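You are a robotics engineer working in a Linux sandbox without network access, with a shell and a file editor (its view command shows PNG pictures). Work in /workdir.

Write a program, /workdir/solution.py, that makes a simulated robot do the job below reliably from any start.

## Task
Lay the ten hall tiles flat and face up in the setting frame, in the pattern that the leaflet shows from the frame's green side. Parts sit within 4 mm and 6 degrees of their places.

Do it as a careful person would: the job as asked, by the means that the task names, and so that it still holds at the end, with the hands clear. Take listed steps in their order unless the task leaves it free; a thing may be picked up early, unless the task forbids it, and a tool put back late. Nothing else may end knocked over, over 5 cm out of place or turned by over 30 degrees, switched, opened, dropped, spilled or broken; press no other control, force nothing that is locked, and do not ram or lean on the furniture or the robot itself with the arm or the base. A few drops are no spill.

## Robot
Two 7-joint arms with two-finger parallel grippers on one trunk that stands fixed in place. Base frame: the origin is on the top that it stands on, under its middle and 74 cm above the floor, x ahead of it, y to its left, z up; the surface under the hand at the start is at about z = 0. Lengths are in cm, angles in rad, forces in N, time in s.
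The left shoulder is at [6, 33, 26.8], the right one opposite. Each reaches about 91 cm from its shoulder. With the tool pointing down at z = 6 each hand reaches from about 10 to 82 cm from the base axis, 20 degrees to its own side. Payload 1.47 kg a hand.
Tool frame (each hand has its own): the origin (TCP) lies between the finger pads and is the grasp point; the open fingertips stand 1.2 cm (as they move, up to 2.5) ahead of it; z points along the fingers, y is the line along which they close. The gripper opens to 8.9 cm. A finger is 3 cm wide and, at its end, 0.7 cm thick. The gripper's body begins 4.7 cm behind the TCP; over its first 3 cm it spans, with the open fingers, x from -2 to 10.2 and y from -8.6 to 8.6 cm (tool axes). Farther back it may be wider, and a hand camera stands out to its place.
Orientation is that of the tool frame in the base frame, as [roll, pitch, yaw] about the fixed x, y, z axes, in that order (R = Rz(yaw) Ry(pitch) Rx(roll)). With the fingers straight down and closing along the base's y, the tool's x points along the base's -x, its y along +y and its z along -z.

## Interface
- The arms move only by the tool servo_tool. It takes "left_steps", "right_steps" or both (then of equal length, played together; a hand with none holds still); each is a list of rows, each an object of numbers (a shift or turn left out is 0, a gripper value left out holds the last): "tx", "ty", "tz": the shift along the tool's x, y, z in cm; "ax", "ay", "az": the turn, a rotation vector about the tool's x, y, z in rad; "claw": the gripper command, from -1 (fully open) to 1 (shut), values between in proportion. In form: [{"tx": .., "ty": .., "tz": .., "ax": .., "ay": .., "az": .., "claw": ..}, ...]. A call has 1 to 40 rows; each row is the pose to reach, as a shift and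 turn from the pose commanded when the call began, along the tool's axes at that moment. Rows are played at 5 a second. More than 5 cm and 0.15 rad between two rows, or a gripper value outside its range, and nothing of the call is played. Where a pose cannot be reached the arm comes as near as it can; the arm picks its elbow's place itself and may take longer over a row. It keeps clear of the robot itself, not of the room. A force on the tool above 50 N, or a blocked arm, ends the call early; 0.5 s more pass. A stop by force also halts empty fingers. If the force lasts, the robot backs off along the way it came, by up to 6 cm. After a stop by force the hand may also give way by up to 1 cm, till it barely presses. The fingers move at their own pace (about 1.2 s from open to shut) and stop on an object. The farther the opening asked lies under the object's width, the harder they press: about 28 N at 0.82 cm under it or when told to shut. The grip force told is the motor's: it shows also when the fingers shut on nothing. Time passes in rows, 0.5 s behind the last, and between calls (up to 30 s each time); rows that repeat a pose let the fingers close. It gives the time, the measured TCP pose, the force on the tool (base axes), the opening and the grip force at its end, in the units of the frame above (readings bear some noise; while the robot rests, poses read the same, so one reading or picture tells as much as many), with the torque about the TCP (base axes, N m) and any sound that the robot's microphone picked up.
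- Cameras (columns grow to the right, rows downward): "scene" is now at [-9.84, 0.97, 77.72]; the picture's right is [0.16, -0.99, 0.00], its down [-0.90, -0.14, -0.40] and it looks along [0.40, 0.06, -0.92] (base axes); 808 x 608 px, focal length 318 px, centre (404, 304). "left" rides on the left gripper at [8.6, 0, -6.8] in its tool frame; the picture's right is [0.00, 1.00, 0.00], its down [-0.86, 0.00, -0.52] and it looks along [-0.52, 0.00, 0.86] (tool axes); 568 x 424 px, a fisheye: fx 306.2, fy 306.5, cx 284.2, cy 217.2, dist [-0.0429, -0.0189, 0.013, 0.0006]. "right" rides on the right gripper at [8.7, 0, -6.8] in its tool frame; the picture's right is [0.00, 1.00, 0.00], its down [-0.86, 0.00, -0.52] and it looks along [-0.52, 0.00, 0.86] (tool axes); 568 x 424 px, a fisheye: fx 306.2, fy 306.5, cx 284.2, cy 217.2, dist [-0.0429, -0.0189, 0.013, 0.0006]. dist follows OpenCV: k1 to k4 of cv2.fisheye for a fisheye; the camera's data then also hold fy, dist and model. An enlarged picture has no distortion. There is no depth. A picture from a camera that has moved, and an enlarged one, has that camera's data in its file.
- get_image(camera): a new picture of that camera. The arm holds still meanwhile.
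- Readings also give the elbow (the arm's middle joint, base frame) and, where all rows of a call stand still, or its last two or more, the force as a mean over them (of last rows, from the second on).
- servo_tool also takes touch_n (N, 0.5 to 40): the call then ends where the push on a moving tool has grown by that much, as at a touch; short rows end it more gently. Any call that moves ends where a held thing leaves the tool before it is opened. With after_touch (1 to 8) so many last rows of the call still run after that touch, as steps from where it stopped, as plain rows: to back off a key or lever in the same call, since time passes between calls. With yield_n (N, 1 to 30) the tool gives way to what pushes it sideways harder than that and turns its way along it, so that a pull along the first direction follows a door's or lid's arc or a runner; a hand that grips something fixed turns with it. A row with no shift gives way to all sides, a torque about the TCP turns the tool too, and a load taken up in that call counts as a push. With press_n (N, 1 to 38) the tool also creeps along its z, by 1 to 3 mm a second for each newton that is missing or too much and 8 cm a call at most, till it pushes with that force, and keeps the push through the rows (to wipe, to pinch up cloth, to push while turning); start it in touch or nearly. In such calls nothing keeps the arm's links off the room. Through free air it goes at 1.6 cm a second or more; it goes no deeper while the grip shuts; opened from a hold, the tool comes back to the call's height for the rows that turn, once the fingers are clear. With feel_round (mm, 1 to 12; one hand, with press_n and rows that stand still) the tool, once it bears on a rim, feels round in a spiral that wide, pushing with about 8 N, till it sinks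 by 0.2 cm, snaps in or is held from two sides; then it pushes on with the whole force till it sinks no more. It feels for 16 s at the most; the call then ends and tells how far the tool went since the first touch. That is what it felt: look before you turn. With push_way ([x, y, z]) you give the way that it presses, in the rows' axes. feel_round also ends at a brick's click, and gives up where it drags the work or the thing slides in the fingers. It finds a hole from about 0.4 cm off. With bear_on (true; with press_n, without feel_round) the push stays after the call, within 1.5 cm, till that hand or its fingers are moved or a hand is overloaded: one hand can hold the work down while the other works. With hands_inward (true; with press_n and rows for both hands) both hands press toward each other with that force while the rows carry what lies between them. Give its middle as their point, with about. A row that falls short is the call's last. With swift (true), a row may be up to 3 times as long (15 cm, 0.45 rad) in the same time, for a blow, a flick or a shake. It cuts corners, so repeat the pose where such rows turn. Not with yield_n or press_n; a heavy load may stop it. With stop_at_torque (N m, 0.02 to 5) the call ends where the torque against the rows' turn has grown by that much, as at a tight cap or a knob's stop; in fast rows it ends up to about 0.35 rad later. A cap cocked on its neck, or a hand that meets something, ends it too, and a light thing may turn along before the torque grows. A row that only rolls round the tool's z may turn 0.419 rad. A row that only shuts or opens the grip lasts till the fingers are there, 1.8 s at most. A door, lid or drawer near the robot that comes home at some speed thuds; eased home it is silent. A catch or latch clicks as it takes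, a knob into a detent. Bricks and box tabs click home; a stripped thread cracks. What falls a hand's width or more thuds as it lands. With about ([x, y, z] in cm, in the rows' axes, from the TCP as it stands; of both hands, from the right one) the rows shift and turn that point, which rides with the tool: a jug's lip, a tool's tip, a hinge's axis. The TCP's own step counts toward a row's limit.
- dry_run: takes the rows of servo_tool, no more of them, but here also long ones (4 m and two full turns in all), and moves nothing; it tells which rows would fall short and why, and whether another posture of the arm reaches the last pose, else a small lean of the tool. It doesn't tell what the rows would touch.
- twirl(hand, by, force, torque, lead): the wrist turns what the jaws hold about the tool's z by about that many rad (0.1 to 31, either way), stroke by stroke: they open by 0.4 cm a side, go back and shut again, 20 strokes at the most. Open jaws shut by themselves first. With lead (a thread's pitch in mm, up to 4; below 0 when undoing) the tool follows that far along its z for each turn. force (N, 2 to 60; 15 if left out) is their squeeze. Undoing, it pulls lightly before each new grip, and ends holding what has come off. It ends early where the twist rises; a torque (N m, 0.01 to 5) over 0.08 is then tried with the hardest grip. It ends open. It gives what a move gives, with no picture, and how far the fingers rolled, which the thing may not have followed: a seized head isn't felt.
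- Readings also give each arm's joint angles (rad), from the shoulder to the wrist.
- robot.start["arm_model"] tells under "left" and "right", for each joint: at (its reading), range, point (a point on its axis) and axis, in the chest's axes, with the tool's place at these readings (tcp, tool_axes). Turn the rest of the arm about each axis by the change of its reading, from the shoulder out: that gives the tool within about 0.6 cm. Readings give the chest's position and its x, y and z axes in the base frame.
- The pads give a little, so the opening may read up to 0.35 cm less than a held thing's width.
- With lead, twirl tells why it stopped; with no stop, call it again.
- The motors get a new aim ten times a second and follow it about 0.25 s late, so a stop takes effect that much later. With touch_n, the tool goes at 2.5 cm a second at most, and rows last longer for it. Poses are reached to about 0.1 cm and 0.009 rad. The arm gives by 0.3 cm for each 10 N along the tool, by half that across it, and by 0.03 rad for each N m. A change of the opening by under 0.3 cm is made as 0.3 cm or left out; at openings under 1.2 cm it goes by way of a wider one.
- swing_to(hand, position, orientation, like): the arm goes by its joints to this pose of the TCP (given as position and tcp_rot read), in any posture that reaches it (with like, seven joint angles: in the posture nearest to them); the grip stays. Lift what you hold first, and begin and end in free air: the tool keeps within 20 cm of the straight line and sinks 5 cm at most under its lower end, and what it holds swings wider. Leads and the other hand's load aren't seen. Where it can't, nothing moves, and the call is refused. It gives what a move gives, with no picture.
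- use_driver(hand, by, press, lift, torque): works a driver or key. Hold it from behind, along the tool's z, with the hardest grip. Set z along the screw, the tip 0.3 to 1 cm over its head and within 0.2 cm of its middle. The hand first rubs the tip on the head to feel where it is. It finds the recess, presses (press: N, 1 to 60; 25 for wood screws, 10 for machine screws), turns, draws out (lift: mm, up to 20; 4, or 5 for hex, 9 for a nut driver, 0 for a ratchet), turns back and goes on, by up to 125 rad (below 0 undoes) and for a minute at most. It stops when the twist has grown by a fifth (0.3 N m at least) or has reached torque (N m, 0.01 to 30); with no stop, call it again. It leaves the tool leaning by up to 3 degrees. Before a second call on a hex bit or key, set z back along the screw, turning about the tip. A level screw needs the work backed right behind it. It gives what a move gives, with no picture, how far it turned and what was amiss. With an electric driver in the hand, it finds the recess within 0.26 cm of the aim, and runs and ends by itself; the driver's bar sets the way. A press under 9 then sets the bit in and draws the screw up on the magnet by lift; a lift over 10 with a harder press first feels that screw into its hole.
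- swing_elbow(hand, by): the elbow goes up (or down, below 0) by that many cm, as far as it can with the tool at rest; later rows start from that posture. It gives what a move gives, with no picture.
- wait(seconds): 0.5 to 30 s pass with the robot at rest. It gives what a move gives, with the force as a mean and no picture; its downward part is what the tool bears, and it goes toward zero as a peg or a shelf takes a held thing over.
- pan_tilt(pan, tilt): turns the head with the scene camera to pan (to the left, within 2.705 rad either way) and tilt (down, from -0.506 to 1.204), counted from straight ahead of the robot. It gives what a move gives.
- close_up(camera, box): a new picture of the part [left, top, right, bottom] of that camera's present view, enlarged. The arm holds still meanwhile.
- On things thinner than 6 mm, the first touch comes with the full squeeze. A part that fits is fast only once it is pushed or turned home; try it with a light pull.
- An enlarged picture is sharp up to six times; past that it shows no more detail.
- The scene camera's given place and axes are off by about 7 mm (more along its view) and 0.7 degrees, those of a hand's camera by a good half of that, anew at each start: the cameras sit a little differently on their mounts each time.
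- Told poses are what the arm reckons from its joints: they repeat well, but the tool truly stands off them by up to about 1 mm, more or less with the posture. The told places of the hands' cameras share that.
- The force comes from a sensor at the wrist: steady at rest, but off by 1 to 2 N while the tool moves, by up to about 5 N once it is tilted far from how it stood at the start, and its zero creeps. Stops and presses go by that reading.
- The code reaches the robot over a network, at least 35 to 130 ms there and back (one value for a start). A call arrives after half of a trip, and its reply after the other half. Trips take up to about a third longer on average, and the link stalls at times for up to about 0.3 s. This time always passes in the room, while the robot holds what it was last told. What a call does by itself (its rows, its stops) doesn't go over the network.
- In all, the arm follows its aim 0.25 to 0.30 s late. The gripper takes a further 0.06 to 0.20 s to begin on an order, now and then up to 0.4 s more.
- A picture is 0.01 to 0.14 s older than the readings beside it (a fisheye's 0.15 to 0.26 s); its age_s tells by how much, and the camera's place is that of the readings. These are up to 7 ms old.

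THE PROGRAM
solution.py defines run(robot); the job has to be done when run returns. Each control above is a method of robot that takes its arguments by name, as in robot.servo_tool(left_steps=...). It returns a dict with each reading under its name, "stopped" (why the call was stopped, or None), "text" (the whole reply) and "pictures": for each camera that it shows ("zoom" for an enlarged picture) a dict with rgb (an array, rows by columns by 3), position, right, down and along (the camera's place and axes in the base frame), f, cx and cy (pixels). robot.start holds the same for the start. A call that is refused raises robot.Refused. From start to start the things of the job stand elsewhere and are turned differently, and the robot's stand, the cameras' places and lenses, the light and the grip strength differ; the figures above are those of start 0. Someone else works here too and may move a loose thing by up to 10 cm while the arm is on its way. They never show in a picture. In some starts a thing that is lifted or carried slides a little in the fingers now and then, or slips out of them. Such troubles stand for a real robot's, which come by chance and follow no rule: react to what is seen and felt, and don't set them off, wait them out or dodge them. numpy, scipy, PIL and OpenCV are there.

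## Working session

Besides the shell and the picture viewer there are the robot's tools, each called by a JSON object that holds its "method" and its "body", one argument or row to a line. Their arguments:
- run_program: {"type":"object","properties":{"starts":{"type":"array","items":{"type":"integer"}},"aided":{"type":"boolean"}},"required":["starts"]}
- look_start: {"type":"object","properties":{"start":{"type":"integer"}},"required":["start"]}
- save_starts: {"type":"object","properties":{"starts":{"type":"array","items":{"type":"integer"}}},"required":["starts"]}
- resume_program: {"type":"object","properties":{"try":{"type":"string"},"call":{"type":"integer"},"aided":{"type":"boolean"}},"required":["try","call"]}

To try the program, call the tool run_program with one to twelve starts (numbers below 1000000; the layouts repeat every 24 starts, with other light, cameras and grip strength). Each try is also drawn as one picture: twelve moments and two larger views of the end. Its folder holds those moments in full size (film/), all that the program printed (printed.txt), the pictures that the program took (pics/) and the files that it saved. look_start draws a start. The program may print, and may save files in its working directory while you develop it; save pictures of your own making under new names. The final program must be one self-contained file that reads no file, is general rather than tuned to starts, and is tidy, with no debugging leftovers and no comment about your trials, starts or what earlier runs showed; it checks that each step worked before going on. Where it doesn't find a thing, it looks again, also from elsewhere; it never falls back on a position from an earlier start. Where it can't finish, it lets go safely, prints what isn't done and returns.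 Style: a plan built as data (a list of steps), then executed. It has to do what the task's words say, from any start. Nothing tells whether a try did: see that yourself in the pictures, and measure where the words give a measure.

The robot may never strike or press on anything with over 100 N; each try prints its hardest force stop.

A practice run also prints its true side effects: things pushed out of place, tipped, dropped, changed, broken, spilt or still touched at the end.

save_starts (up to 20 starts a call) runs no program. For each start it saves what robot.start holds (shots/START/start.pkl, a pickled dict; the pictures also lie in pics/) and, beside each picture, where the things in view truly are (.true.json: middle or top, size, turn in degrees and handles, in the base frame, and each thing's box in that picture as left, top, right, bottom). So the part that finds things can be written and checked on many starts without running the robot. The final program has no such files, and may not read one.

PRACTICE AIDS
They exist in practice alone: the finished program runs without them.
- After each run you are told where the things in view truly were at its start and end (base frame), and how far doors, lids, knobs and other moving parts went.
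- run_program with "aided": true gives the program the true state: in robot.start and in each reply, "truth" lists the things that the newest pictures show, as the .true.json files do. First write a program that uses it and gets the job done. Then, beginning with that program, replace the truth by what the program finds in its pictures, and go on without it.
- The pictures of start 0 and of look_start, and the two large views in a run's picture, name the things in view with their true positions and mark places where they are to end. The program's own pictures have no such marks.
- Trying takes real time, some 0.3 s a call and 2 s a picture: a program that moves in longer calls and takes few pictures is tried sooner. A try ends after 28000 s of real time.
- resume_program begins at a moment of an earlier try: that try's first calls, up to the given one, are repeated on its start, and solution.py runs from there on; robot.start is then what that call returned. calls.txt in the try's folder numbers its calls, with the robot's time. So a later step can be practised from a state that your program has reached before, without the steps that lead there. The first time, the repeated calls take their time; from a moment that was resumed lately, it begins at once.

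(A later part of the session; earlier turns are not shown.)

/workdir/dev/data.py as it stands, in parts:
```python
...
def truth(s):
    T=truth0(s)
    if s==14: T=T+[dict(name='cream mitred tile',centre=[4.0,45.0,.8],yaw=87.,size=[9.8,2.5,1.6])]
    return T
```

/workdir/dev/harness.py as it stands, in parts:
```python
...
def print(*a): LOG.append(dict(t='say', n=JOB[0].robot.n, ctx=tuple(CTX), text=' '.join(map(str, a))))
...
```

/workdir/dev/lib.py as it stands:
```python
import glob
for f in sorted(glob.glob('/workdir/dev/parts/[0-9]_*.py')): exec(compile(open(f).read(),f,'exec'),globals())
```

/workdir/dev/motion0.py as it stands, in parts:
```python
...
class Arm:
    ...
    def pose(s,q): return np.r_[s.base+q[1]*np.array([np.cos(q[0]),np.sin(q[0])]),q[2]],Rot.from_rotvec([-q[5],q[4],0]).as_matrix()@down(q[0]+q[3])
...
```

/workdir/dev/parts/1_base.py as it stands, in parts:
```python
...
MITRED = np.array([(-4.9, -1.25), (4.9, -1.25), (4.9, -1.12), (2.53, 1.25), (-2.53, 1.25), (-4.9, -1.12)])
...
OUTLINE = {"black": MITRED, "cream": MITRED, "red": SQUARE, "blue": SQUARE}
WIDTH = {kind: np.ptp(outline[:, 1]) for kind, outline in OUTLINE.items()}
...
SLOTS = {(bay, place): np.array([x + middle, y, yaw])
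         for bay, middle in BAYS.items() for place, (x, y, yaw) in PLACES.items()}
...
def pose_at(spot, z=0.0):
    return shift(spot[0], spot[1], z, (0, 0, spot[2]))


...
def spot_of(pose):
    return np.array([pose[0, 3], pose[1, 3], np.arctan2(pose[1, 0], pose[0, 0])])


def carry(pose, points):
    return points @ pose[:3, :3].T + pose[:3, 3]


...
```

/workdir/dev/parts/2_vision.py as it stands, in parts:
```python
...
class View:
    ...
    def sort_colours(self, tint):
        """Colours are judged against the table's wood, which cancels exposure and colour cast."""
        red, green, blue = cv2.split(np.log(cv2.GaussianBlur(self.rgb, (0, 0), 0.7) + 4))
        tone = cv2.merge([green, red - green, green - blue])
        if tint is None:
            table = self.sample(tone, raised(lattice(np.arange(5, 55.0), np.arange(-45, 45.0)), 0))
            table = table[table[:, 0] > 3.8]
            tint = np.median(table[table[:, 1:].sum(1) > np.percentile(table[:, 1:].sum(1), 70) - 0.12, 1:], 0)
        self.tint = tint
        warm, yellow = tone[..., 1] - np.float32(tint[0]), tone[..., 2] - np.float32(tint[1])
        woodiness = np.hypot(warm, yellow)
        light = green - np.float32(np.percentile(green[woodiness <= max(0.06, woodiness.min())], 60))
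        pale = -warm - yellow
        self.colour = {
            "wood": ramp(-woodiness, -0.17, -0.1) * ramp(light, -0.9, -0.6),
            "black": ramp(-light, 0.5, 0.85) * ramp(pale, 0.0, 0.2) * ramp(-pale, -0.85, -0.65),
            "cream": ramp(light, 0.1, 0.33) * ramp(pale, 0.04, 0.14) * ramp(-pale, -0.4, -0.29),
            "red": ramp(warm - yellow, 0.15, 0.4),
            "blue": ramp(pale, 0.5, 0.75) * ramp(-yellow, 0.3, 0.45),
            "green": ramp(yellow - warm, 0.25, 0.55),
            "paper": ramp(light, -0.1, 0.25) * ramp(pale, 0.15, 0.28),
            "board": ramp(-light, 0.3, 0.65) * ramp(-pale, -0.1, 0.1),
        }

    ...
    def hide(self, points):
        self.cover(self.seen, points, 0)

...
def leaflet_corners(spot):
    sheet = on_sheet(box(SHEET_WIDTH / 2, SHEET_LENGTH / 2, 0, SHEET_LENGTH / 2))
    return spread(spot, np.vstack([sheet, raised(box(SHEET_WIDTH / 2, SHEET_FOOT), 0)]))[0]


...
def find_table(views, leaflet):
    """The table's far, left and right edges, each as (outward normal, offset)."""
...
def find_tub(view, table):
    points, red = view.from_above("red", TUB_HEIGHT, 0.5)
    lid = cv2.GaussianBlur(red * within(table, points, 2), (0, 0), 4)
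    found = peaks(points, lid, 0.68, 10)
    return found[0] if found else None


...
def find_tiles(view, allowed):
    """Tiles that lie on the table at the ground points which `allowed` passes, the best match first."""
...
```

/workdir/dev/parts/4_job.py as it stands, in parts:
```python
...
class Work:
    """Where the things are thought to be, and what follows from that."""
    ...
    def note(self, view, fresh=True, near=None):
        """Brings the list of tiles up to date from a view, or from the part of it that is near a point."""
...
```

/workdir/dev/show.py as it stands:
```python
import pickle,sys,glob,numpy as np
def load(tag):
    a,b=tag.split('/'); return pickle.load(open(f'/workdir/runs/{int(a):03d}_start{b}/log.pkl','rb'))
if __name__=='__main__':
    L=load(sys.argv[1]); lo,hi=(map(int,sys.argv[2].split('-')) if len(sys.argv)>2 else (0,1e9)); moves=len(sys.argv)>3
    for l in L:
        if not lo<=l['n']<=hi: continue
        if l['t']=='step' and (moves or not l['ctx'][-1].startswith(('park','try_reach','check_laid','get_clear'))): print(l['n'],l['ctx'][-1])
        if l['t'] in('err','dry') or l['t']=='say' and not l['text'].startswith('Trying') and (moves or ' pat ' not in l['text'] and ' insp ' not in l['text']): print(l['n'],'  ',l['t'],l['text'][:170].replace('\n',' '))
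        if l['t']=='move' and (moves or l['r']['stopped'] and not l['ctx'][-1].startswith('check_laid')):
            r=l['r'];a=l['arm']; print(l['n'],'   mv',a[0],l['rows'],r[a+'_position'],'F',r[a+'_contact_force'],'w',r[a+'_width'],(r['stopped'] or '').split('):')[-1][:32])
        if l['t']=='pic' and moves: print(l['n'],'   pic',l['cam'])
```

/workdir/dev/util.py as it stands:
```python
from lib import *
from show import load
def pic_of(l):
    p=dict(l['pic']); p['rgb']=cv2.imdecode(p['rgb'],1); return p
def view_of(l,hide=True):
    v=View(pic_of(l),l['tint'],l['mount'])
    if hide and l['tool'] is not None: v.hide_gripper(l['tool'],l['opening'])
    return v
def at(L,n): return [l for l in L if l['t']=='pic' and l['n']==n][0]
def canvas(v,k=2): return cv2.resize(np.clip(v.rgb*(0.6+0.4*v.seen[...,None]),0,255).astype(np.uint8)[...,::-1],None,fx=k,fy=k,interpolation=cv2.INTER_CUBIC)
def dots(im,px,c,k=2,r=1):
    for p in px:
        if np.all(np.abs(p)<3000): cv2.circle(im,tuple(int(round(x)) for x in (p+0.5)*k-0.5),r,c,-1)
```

View /tmp/a.png

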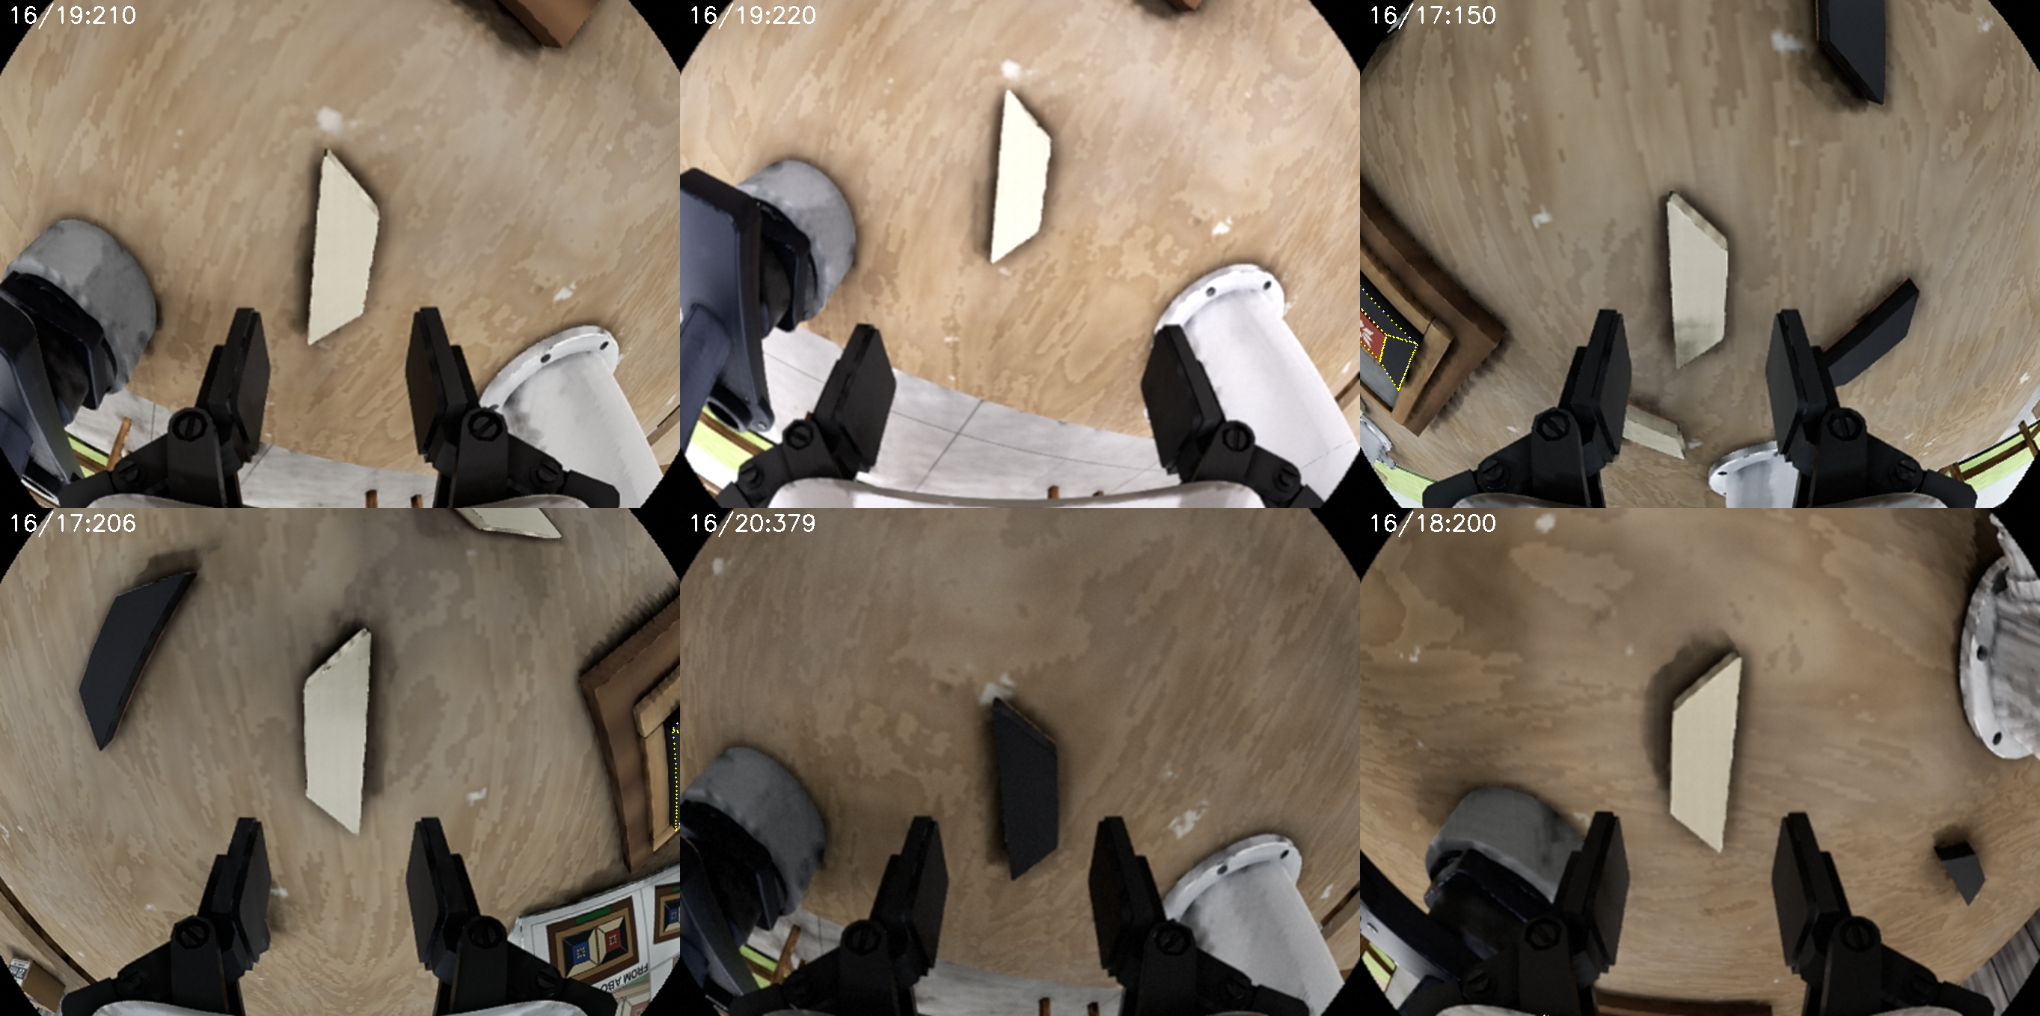

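```bash
cd /workdir/dev; cat > t20.py <<'E'
from util import *
def tones(v):
    red, green, blue = cv2.split(np.log(cv2.GaussianBlur(v.rgb, (0, 0), 0.7) + 4))
    warm, yellow = red-green-v.tint[0], green-blue-v.tint[1]
    w=np.hypot(warm,yellow); light=green-np.percentile(green[w<=max(0.06,w.min())],60)
    return np.dstack([light,warm,yellow,-warm-yellow,warm-yellow]).astype(np.float32)
if __name__=='__main__':
  for tag,n,pts in (('15/15',368,[(480,275),(600,380),(640,340),(250,150)]),('15/15',376,[(460,190)]),('16/23',285,[(570,150),(450,290),(450,240)]),('16/23',353,[(480,300),(480,85),(480,160)]),('16/21',168,[(390,240)])):
    L=load(tag); v=view_of(at(L,n)); T=tones(v)
    for p in pts: x,y=int(p[0]/1.6),int(p[1]/1.6); print(tag,n,p,T[y-2:y+3,x-2:x+3].mean((0,1)).round(2))
  L=load('16/17'); v=view_of(at(L,150)); T=tones(v)
  for y in range(220,305,10): print(y,T[y,275].round(2),v.colour['cream'][y,275].round(2),'  wood',T[y,250].round(2))
E
python3 t20.py
```

```text
15/15 368 (480, 275) [-0.03  0.13  0.04 -0.17  0.08]
15/15 368 (600, 380) [-1.05  0.2   0.12 -0.32  0.09]
15/15 368 (640, 340) [-1.83  0.3   0.3  -0.6   0.  ]
15/15 368 (250, 150) [ 0.06  0.01  0.03 -0.04 -0.02]
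15/15 376 (460, 190) [-0.04  0.13  0.04 -0.17  0.09]
16/23 285 (570, 150) [ 0.05  0.13  0.03 -0.16  0.1 ]
16/23 285 (450, 290) [-0.41  0.15  0.2  -0.35 -0.05]
16/23 285 (450, 240) [-0.65  0.17  0.17 -0.34 -0.01]
16/23 353 (480, 300) [ 0.1   0.14  0.02 -0.16  0.12]
16/23 353 (480, 85) [-0.23  0.15  0.19 -0.34 -0.05]
16/23 353 (480, 160) [-0.64  0.16  0.12 -0.28  0.05]
16/21 168 (390, 240) [-0.74  0.75  0.01 -0.76  0.74]
220 [ 0.37 -0.09 -0.09  0.18  0.01] 1.0   wood [-0.72  0.01  0.02 -0.03 -0.01]
230 [ 0.37 -0.08 -0.09  0.17  0.01] 1.0   wood [-0.7   0.01  0.02 -0.02 -0.01]
240 [ 0.36 -0.09 -0.09  0.18  0.  ] 1.0   wood [-0.73  0.    0.02 -0.02 -0.02]
250 [ 0.37 -0.08 -0.09  0.18  0.01] 1.0   wood [-0.64  0.02  0.01 -0.03  0.02]
260 [ 0.36 -0.08 -0.09  0.18  0.01] 1.0   wood [-0.52  0.01 -0.01 -0.01  0.02]
270 [ 0.17 -0.09 -0.05  0.14 -0.04] 0.28   wood [-0.48 -0.   -0.01  0.02  0.01]
280 [ 0.16 -0.09 -0.06  0.14 -0.03] 0.28   wood [-0.56 -0.01 -0.02  0.03  0.01]
290 [-0.02 -0.09 -0.04  0.13 -0.05] 0.0   wood [-0.3  -0.02 -0.02  0.05  0.  ]
300 [-0.11 -0.08 -0.04  0.12 -0.04] 0.0   wood [-0.32 -0.01 -0.03  0.04  0.02]
```

```bash
cd /workdir/dev; cat lib.py; cat > t21.py <<'E'
# flat-tile finder against truth: hover pictures and surveys
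from util import *
import glob,sys
from multiprocessing import Pool
def one(d):
    r,s=d.split('/')[-1].split('_start'); L=load(f'{int(r)}/{s}'); out=[]; pics=[l for l in L if l['t']=='pic']
    seen=set()
    for i,l in enumerate(L):
        if l['t']!='pic' or not l['truth'] or not l['ctx']: continue
        c=l['ctx'][-1]
        if c.startswith('take ') and l['opening']>WIDTH[c.split()[1].split('(')[0]]+1 and (len(sys.argv)<2 or sys.argv[1] in c):
            k=c.split()[1].split('(')[0]; p=l['tool'][:2,3]
            t=min([t for t in l['truth'] if t['name'].startswith(k)] or [None],key=lambda t:t and np.linalg.norm(t['centre'][:2]-p))
            if t is None or np.linalg.norm(t['centre'][:2]-p)>3: continue
            f=[x for x in find_tiles(view_of(l),lambda q:np.linalg.norm(q-p,axis=-1)<6) if x.kind==k]
            if not f: out.append((r,s,l['n'],k,9,0,0)); continue
            x=f[0]; dy=np.degrees(spot_of(x.pose)[2])-t['yaw']; per=360 if OUTLINE[k] is MITRED else 90
            out.append((r,s,l['n'],k,np.linalg.norm(x.pose[:2,3]-t['centre'][:2]),(dy+per/2)%per-per/2,x.score))
    return out
if __name__=='__main__':
    R=sum(Pool(2).map(one,sorted(glob.glob('/workdir/runs/01[256]_start*'))),[])
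    e=np.array([r[4:] for r in R]); print(len(R),'err pct',np.percentile(e[:,0],[50,90,98]).round(2),'score pct',np.percentile(e[:,2],[1,5,20,50]).round(2), 'yaw',np.percentile(e[:,1],[2,50,98]).round(1))
    for r in R:
        if r[4]>0.35 or abs(r[5])>4: print(r[:4],np.round(r[4:],2))
E
time python3 t21.py cream; sed -i 's/"cream": ramp(light, 0.1, 0.33) \* ramp(pale, 0.04, 0.14) \* ramp(-pale, -0.4, -0.29),/"cream": ramp(light + 2 * np.minimum(pale, 0.14), 0.1, 0.5) * ramp(pale, 0.05, 0.13) * ramp(-pale, -0.4, -0.29),/' parts/2_vision.py; python3 t21.py cream
```

```text
import glob
for f in sorted(glob.glob('/workdir/dev/parts/[0-9]_*.py')): exec(compile(open(f).read(),f,'exec'),globals())
135 err pct [0.09 0.18 0.25] score pct [0.83 0.92 0.99 1.  ] yaw [-1.5  0.   1.4]
('016', '17', 150, 'cream') [   1.49 -178.9     0.63]
135 err pct [0.11 0.22 0.26] score pct [0.97 0.99 1.   1.  ] yaw [-1.6 -0.2  1.4]
real	0m12.278s
user	0m21.346s
sys	0m2.215s
```

```bash
cd /workdir/dev; cat > t22.py <<'E'
# survey against truth (last survey before the first take)
from util import *
import glob,sys
from multiprocessing import Pool
def one(d):
    r,s=d.split('/')[-1].split('_start'); L=load(f'{int(r)}/{s}')
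    first=[i for i,l in enumerate(L) if l['t']=='step' and l['ctx'][-1].startswith(('take','drag','try_reach'))][0]
    pics=[l for l in L[:first] if l['t']=='pic']; truth={}
    for l in pics:
        for t in l['truth'] or []:
            if 'tile' in t['name'].split()[-1:]: truth[tuple(t['centre'])]=t
    views=[view_of(l) for l in pics[-3:]]
    w=Work(); w.bases=[np.array([6,33.]),np.array([6,-33.])]; room=w.room; w.views=views
    leaflet=next(x for x in map(find_leaflet,views) if x is not None)
    for v in views: v.hide(leaflet_corners(leaflet))
    room.leaflet,room.table=leaflet,find_table(views,leaflet)
    room.tub=next((x for x in (find_tub(v,room.table) for v in views) if x is not None),None)
    room.frame,_=max(map(find_frame,views),key=lambda p:p[1])
    for v in views: w.note(v,fresh=False)
    out=[]; used=set()
    for t in truth.values():
        c=[x for x in w.tiles if t['name'].startswith(x.kind) and np.linalg.norm(x.pose[:2,3]-t['centre'][:2])<3]
        if not c: out.append('MISS %s %s'%(t['name'][:5],t['centre'][:2])); continue
        x=c[0]; used.add(x); per=360 if OUTLINE[x.kind] is MITRED else 90; dy=(np.degrees(spot_of(x.pose)[2])-t['yaw']+per/2)%per-per/2; e=np.linalg.norm(x.pose[:2,3]-t['centre'][:2])
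        if e>1 or abs(dy)>12: out.append('off %s %.1f %d'%(x.kind,e,dy))
    out+=['FALSE %s %s %.2f'%(x.kind,x.pose[:2,3].round(),x.score) for x in w.tiles if x not in used]
    return f'{r}/{s} '+'; '.join(out) if out else ''
if __name__=='__main__':
    print('\n'.join(x for x in Pool(2).map(one,sorted(glob.glob('/workdir/runs/%s_start*'%(sys.argv[1] if len(sys.argv)>1 else '01[256]')))) if x))
E
time python3 t22.py; cp parts/2_vision.py /tmp/new.py; sed -i 's/ramp(light + 2 \* np.minimum(pale, 0.14), 0.1, 0.5) \* ramp(pale, 0.05, 0.13)/ramp(light, 0.1, 0.33) * ramp(pale, 0.04, 0.14)/' parts/2_vision.py; echo OLD; python3 t22.py; cp /tmp/new.py parts/2_vision.py
```

```text
012/0 FALSE cream [ -6. -63.] 0.52; FALSE cream [ -4. -43.] 0.50
012/1 FALSE cream [-5. 61.] 0.61; FALSE cream [-5. 73.] 0.51
012/10 FALSE cream [-5. 75.] 0.62
012/13 off black 1.0 4; FALSE cream [ -2. -49.] 0.55
012/14 FALSE cream [-10.  78.] 0.59; FALSE cream [-10.  26.] 0.55; FALSE cream [-10. -12.] 0.52; FALSE cream [ -6. -24.] 0.50
012/15 FALSE cream [-11.  51.] 0.53; FALSE cream [-5. 25.] 0.53; FALSE cream [-10.   5.] 0.50; FALSE cream [-10. -21.] 0.50; FALSE cream [-10.  -5.] 0.51; FALSE cream [-10. -74.] 0.50
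012/2 FALSE cream [-11.  49.] 0.57; FALSE black [-4. -6.] 0.51; FALSE cream [-4. 25.] 0.51; FALSE cream [-10.   4.] 0.51; FALSE cream [-10. -74.] 0.55
012/4 off black 1.0 1; FALSE cream [ -9. -59.] 0.54; FALSE cream [-10.  17.] 0.51
012/5 FALSE cream [-10.  78.] 0.54; FALSE cream [-10.  23.] 0.51
012/6 FALSE cream [-5. 25.] 0.52
012/7 off blue 1.0 0; off cream 1.2 2; off black 1.1 0; FALSE cream [ -9. -58.] 0.50
012/8 FALSE cream [-10. -75.] 0.54; FALSE black [-5.  5.] 0.53; FALSE cream [-10.  -5.] 0.51
015/0 FALSE cream [ -4. -65.] 0.52
015/10 FALSE cream [-5. 74.] 0.61; FALSE cream [-6. 11.] 0.50
015/14 FALSE cream [-10.  78.] 0.59; FALSE cream [-10.  26.] 0.55
015/15 FALSE cream [-5. 25.] 0.53; FALSE cream [-10. -21.] 0.50; FALSE cream [-10. -74.] 0.52; FALSE cream [-10.  12.] 0.52; FALSE black [-5.  5.] 0.51
015/2 FALSE cream [-11.  49.] 0.57; FALSE black [-4. -6.] 0.52; FALSE cream [-4. 25.] 0.50; FALSE cream [-10.   5.] 0.50; FALSE cream [-10. -75.] 0.51
015/4 FALSE cream [ -9. -59.] 0.52; FALSE cream [-10.  17.] 0.50
016/11 FALSE cream [ -6. -28.] 0.54; FALSE cream [-13. -21.] 0.54; FALSE cream [-29.  -5.] 0.50
016/12 FALSE cream [-10. -21.] 0.53
016/16 FALSE cream [-1. 59.] 0.54; FALSE cream [-10.  55.] 0.51; FALSE cream [-10.  64.] 0.50; FALSE cream [-10.  12.] 0.53; FALSE cream [-10.  22.] 0.51
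016/17 FALSE cream [-10.   5.] 0.52; FALSE cream [-10. -12.] 0.50
016/18 FALSE cream [ -8. -26.] 0.52; FALSE cream [-17. -18.] 0.51
016/19 FALSE cream [-6. 25.] 0.52
016/20 FALSE cream [-10.  75.] 0.57; FALSE cream [ 1. 41.] 0.51
016/21 FALSE cream [ -7. -26.] 0.53; FALSE cream [-27.  -6.] 0.52; FALSE cream [-14. -19.] 0.52
016/22 off red 1.0 0; FALSE cream [-5. 58.] 0.58; FALSE cream [-5. 69.] 0.52
016/23 FALSE cream [-28.  -6.] 0.54; FALSE cream [ -8. -26.] 0.52; FALSE cream [-17. -18.] 0.52
016/3 FALSE cream [ -9. -12.] 0.52; FALSE cream [-10. -77.] 0.55; FALSE cream [-10.  12.] 0.51
016/9 FALSE black [-12.   4.] 0.51; FALSE cream [37. 73.] 0.50
OLD
012/10 FALSE cream [-6. 76.] 0.56
012/13 off black 1.0 4
012/14 FALSE cream [-10.  78.] 0.53
012/15 FALSE cream [-5. 26.] 0.52
012/2 FALSE black [-4. -6.] 0.51
012/4 off black 1.0 1
012/7 off blue 1.0 0; off black 1.1 0
012/8 FALSE black [-5.  5.] 0.53
015/10 FALSE cream [-6. 75.] 0.55
015/14 FALSE cream [-10.  78.] 0.52
015/15 FALSE cream [-5. 25.] 0.52; FALSE black [-5.  5.] 0.51
015/2 FALSE black [-4. -6.] 0.52
016/11 FALSE cream [-13. -21.] 0.53
016/12 FALSE cream [-10. -21.] 0.51
016/22 off red 1.0 0
016/23 FALSE cream [ -9. -25.] 0.51
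016/9 FALSE black [-12.   4.] 0.51
real	1m35.643s
user	2m56.039s
sys	0m2.076s
```

```bash
cd /workdir/dev; sed -i "s/        if e>1 or abs(dy)>12: out.append('off %s %.1f %d'%(x.kind,e,dy))/        if e>1.3 or abs(dy)>12 or x.score<0.72: out.append('off %s %.1f %d s%.2f %s'%(x.kind,e,dy,x.score,t['centre'][:2]))/; s/for x in w.tiles if x not in used\]/for x in w.tiles if x not in used and x.score>0.62]/" t22.py; python3 t22.py
```

```text
012/10 FALSE cream [-5. 75.] 0.62
012/13 off black 0.5 -1 s0.71 [56.8, -37.9]; off black 1.0 4 s0.64 [18.0, 30.6]
012/7 off black 0.9 -1 s0.69 [15.9, -44.1]; off black 1.1 0 s0.69 [37.1, 44.9]
016/11 off black 0.3 1 s0.70 [57.5, -56.9]
016/17 off red 0.8 2 s0.71 [47.4, -25.2]
016/22 off black 0.0 0 s0.64 [12.6, 54.7]
016/3 off black 0.5 0 s0.60 [8.2, -52.6]; off black 0.2 0 s0.68 [31.1, -64.1]
016/9 off black 0.5 0 s0.71 [75.2, 42.6]
```

```bash
cd /workdir/dev; cat > t23.py <<'E'
from util import *
import glob,sys
want=dict(zip(SLOTS,'black black red cream cream cream cream blue black black'.split())); E={s:[] for s in SLOTS}; P={s:[] for s in SLOTS}
for d in sorted(glob.glob('/workdir/runs/%s_start*'%sys.argv[1])):
    r,s=d.split('/')[-1].split('_start'); L=load(f'{int(r)}/{s}')
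    if len(L[-1]['laid'])<10: continue
    truth={}
    for l in [l for l in L if l['t']=='pic'][-6:]:
        for t in l['truth'] or []: truth[tuple(t['centre'])]=t
    f=[t for t in truth.values() if 'frame' in t['name']]
    if not f: continue
    f=f[0]; F=np.linalg.inv(pose_at((*f['centre'][:2],L[-1]['frame'][2])))
    for slot,spot in SLOTS.items():
        E[slot].append(min([carry(F,np.array(t['centre']))[:2]-spot[:2] for t in truth.values() if t['name'].startswith(want[slot])],key=np.linalg.norm)); P[slot].append(L[-1]['laid'][slot][:2]-spot[:2])
for s in SLOTS:
    e=np.array(E[s]); print(s,'believed',np.mean(P[s],0).round(2),'true',e.mean(0).round(2),'sd',e.std(0).round(2),'max %.2f'%np.linalg.norm(e,axis=1).max())
E
python3 t23.py '01[56]'
```

```text
('left', 'left') believed [-0.07  0.  ] true [-0.09  0.01] sd [0.06 0.1 ] max 0.22
('left', 'far') believed [-0.16  0.06] true [-0.16  0.05] sd [0.11 0.04] max 0.34
('left', 'middle') believed [-0.12  0.11] true [-0.12  0.07] sd [0.06 0.09] max 0.28
('left', 'right') believed [-0.11  0.08] true [-0.12  0.11] sd [0.07 0.09] max 0.42
('left', 'near') believed [-0.05  0.06] true [-0.04  0.05] sd [0.07 0.05] max 0.21
('right', 'left') believed [-0.06 -0.  ] true [-0.07  0.03] sd [0.05 0.07] max 0.19
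('right', 'far') believed [-0.17  0.04] true [-0.18  0.07] sd [0.07 0.05] max 0.31
('right', 'middle') believed [-0.11  0.1 ] true [-0.1   0.11] sd [0.08 0.05] max 0.27
('right', 'right') believed [-0.11  0.09] true [-0.1   0.16] sd [0.08 0.1 ] max 0.37
('right', 'near') believed [-0.03  0.04] true [-0.03  0.05] sd [0.18 0.04] max 0.36
```

```bash
cd /workdir/dev; cat build.sh; cat parts/1_base.py
```

```text
#!/bin/sh
cd /workdir/dev; cat parts/[0-9]_*.py > ../solution.py
[ "$1" = final ] || cat harness.py >> ../solution.py
python3 -m py_compile ../solution.py && wc -l ../solution.py; rm -rf ../__pycache__
"""Lays the ten hall tiles in the setting frame, in the pattern that the leaflet shows.

Lengths are in cm and angles in rad. A pose is a 4 x 4 matrix; a spot is (x, y, yaw) on the table.
"""
import itertools
from collections import Counter, namedtuple
from dataclasses import dataclass

import cv2
import numpy as np
from scipy.spatial.transform import Rotation

# ---------------------------------------------------------------------------- the things
# A tile's origin is the middle of its face; a mitred tile has its short side towards +y.
THICK, GLAZED_SIDE = 1.6, 1.25
MITRED = np.array([(-4.9, -1.25), (4.9, -1.25), (4.9, -1.12), (2.53, 1.25), (-2.53, 1.25), (-4.9, -1.12)])
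SQUARE = np.array([(-2.5, -2.5), (2.5, -2.5), (2.5, 2.5), (-2.5, 2.5)])
OUTLINE = {"black": MITRED, "cream": MITRED, "red": SQUARE, "blue": SQUARE}
WIDTH = {kind: np.ptp(outline[:, 1]) for kind, outline in OUTLINE.items()}

# The frame's origin is on the table under its middle; its green side is towards -y.
BOARD, RAILS, BAY = (14.5, 9.5), (12.4, 7.0), 5.2
BED_Z, RAIL_Z = 1.85, 2.6
LAID_Z = BED_Z + THICK
BAYS = {"left": -5.4, "right": 5.4}
PLACES = {"left": (-3.85, 0, -np.pi / 2), "far": (0, 3.85, np.pi), "middle": (0, 0, 0),
          "right": (3.85, 0, np.pi / 2), "near": (0, -3.85, 0)}
SLOTS = {(bay, place): np.array([x + middle, y, yaw])
         for bay, middle in BAYS.items() for place, (x, y, yaw) in PLACES.items()}

# The leaflet faces its -y and leans back; its last panel shows the finished frame from above.
SHEET_WIDTH, SHEET_LENGTH, SHEET_LEAN, SHEET_FOOT = 42.0, 30.0, 0.5, 9.65
PANEL_MIDDLE, PANEL_SCALE = (13.4, 4.5), 0.364
TUB_RADIUS, TUB_HEIGHT = 4.8, 7.5


class Stuck(Exception):
    """The job cannot go on."""


class Setback(Exception):
    """A step did not work out and has to be tried anew."""


@dataclass(eq=False)
class Tile:
    kind: str
    pose: np.ndarray
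    score: float = 1.0
    blur: float = 0.0  # size of a pixel at the tile, in the picture that it was found in
    edge_up: int = 0   # see top_of


# ---------------------------------------------------------------------------- geometry
def wrap(angle):
    return (angle + np.pi) % (2 * np.pi) - np.pi


def heading(angle):
    return np.stack([np.cos(angle), np.sin(angle)], -1)


def shift(x=0.0, y=0.0, z=0.0, turn=(0.0, 0.0, 0.0)):
    pose = np.eye(4)
    pose[:3, :3] = Rotation.from_rotvec(turn).as_matrix()
    pose[:3, 3] = x, y, z
    return pose


def pose_at(spot, z=0.0):
    return shift(spot[0], spot[1], z, (0, 0, spot[2]))


def poses_at(rows):
    """Poses from rows of (x, y, z, yaw, tilt about its own x, tilt about its own y)."""
    poses = np.tile(np.eye(4), (len(rows), 1, 1))
    poses[:, :3, :3] = Rotation.from_euler("ZXY", rows[:, 3:]).as_matrix()
    poses[:, :3, 3] = rows[:, :3]
    return poses


def lifted(pose, by):
    return shift(z=by) @ pose


def spot_of(pose):
    return np.array([pose[0, 3], pose[1, 3], np.arctan2(pose[1, 0], pose[0, 0])])


def carry(pose, points):
    return points @ pose[:3, :3].T + pose[:3, 3]


def spread(spots, points):
    """The points (m, 2 or 3) of a thing at each of its spots (n, 3), as an (n, m, ...) array."""
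    spots = np.atleast_2d(spots)
    cos, sin = np.cos(spots[:, 2:3]), np.sin(spots[:, 2:3])
    out = np.broadcast_to(points, (len(spots),) + points.shape[-2:]).astype(float)
    out[..., 0] = spots[:, 0:1] + cos * points[..., 0] - sin * points[..., 1]
    out[..., 1] = spots[:, 1:2] + sin * points[..., 0] + cos * points[..., 1]
    return out


def raised(points, z):
    return np.concatenate([points, np.broadcast_to(z, points.shape[:-1])[..., None]], -1)


def lattice(*axes):
    return np.stack(np.meshgrid(*axes, indexing="ij"), -1).reshape(-1, len(axes))


def box(half_x, half_y, x=0.0, y=0.0):
    return np.array([(-1, -1), (1, -1), (1, 1), (-1, 1)]) * (half_x, half_y) + (x, y)


def normals_of(outline):
    sides = np.roll(outline, -1, 0) - outline
    return sides[:, ::-1] * (1, -1) / np.linalg.norm(sides, axis=1, keepdims=True)


def rim(outline, spacing, skip):
    """Points along an outline, leaving out `skip` at each corner, and the outward normal at each."""
    points, normals = [], []
    for a, b, normal in zip(outline, np.roll(outline, -1, 0), normals_of(outline)):
        length = np.linalg.norm(b - a)
        if length > 2 * skip:
            along = np.linspace(skip, length - skip, max(2, round(length / spacing)))
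            points += list(a + np.outer(along / length, b - a))
            normals += [normal] * len(along)
    return np.array(points), np.array(normals)


def gap(outline, other, offsets=((0.0, 0.0),)):
    """Distance between two convex outlines (below 0 where they overlap), for each offset of the first."""
    axes = np.vstack([normals_of(other), -normals_of(outline)])
    apart = (outline @ axes.T).min(0) - (other @ axes.T).max(0)
    return (apart + np.asarray(offsets) @ axes.T).max(1)


def shadow(points):
    """The outline of some points, seen from above."""
    return cv2.convexHull(points[:, :2].astype(np.float32))[:, 0].astype(float)


def corners_of(tile):
    return carry(tile.pose, np.vstack([raised(OUTLINE[tile.kind], z) for z in (0, -THICK)]))


def footprint(tile):
    return shadow(corners_of(tile))


def overlap(tile, other):
    return gap(footprint(tile), footprint(other))[0] < -0.8


def distance(tile, other):
    return np.linalg.norm((tile.pose - other.pose)[:2, 3])


def top_of(kind, edge_up):
    """The pose, in a tile's axes, of its uppermost side: the face (0), or the edge towards +y (1) or -y (-1)."""
    return shift(0, edge_up * WIDTH[kind] / 2, -abs(edge_up) * THICK / 2, (-edge_up * np.pi / 2, 0, 0))


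def tip_ahead(opening):
    """How far the fingertips stand ahead of the tool's origin."""
    return np.interp(opening, (0, 2.4, 3.1, 4.4, 5.8, 7.4, 8.9), (2.44, 2.53, 2.49, 2.38, 2.17, 1.8, 1.24))


def search(score, start, steps, counts, rounds=3):
    """Coarse-to-fine grid search; `score` rates an array of parameter rows."""
    best, steps = np.array(start, float), np.array(steps, float)
    for _ in range(rounds):
        grid = best + lattice(*[np.arange(-n, n + 1) for n in counts]) * steps
        marks = np.concatenate([score(part) for part in np.array_split(grid, len(grid) // 4000 + 1)])
        best, steps, counts = grid[marks.argmax()], steps / 2.5, [min(n, 3) for n in counts]
    return best, marks.max()


def climb(score, start, steps):
    """Walks uphill from grid point to neighbouring grid point, then again in shorter steps."""
    best, around = np.array(start, float), lattice(*[(0, -1, 1)] * len(steps))
    for size in (1.0, 0.5):
        for _ in range(8):
            marks = score(best + size * around * steps)
            best += size * around[marks.argmax()] * steps
            if marks.argmax() == 0:
                break
    return best, marks.max()
```

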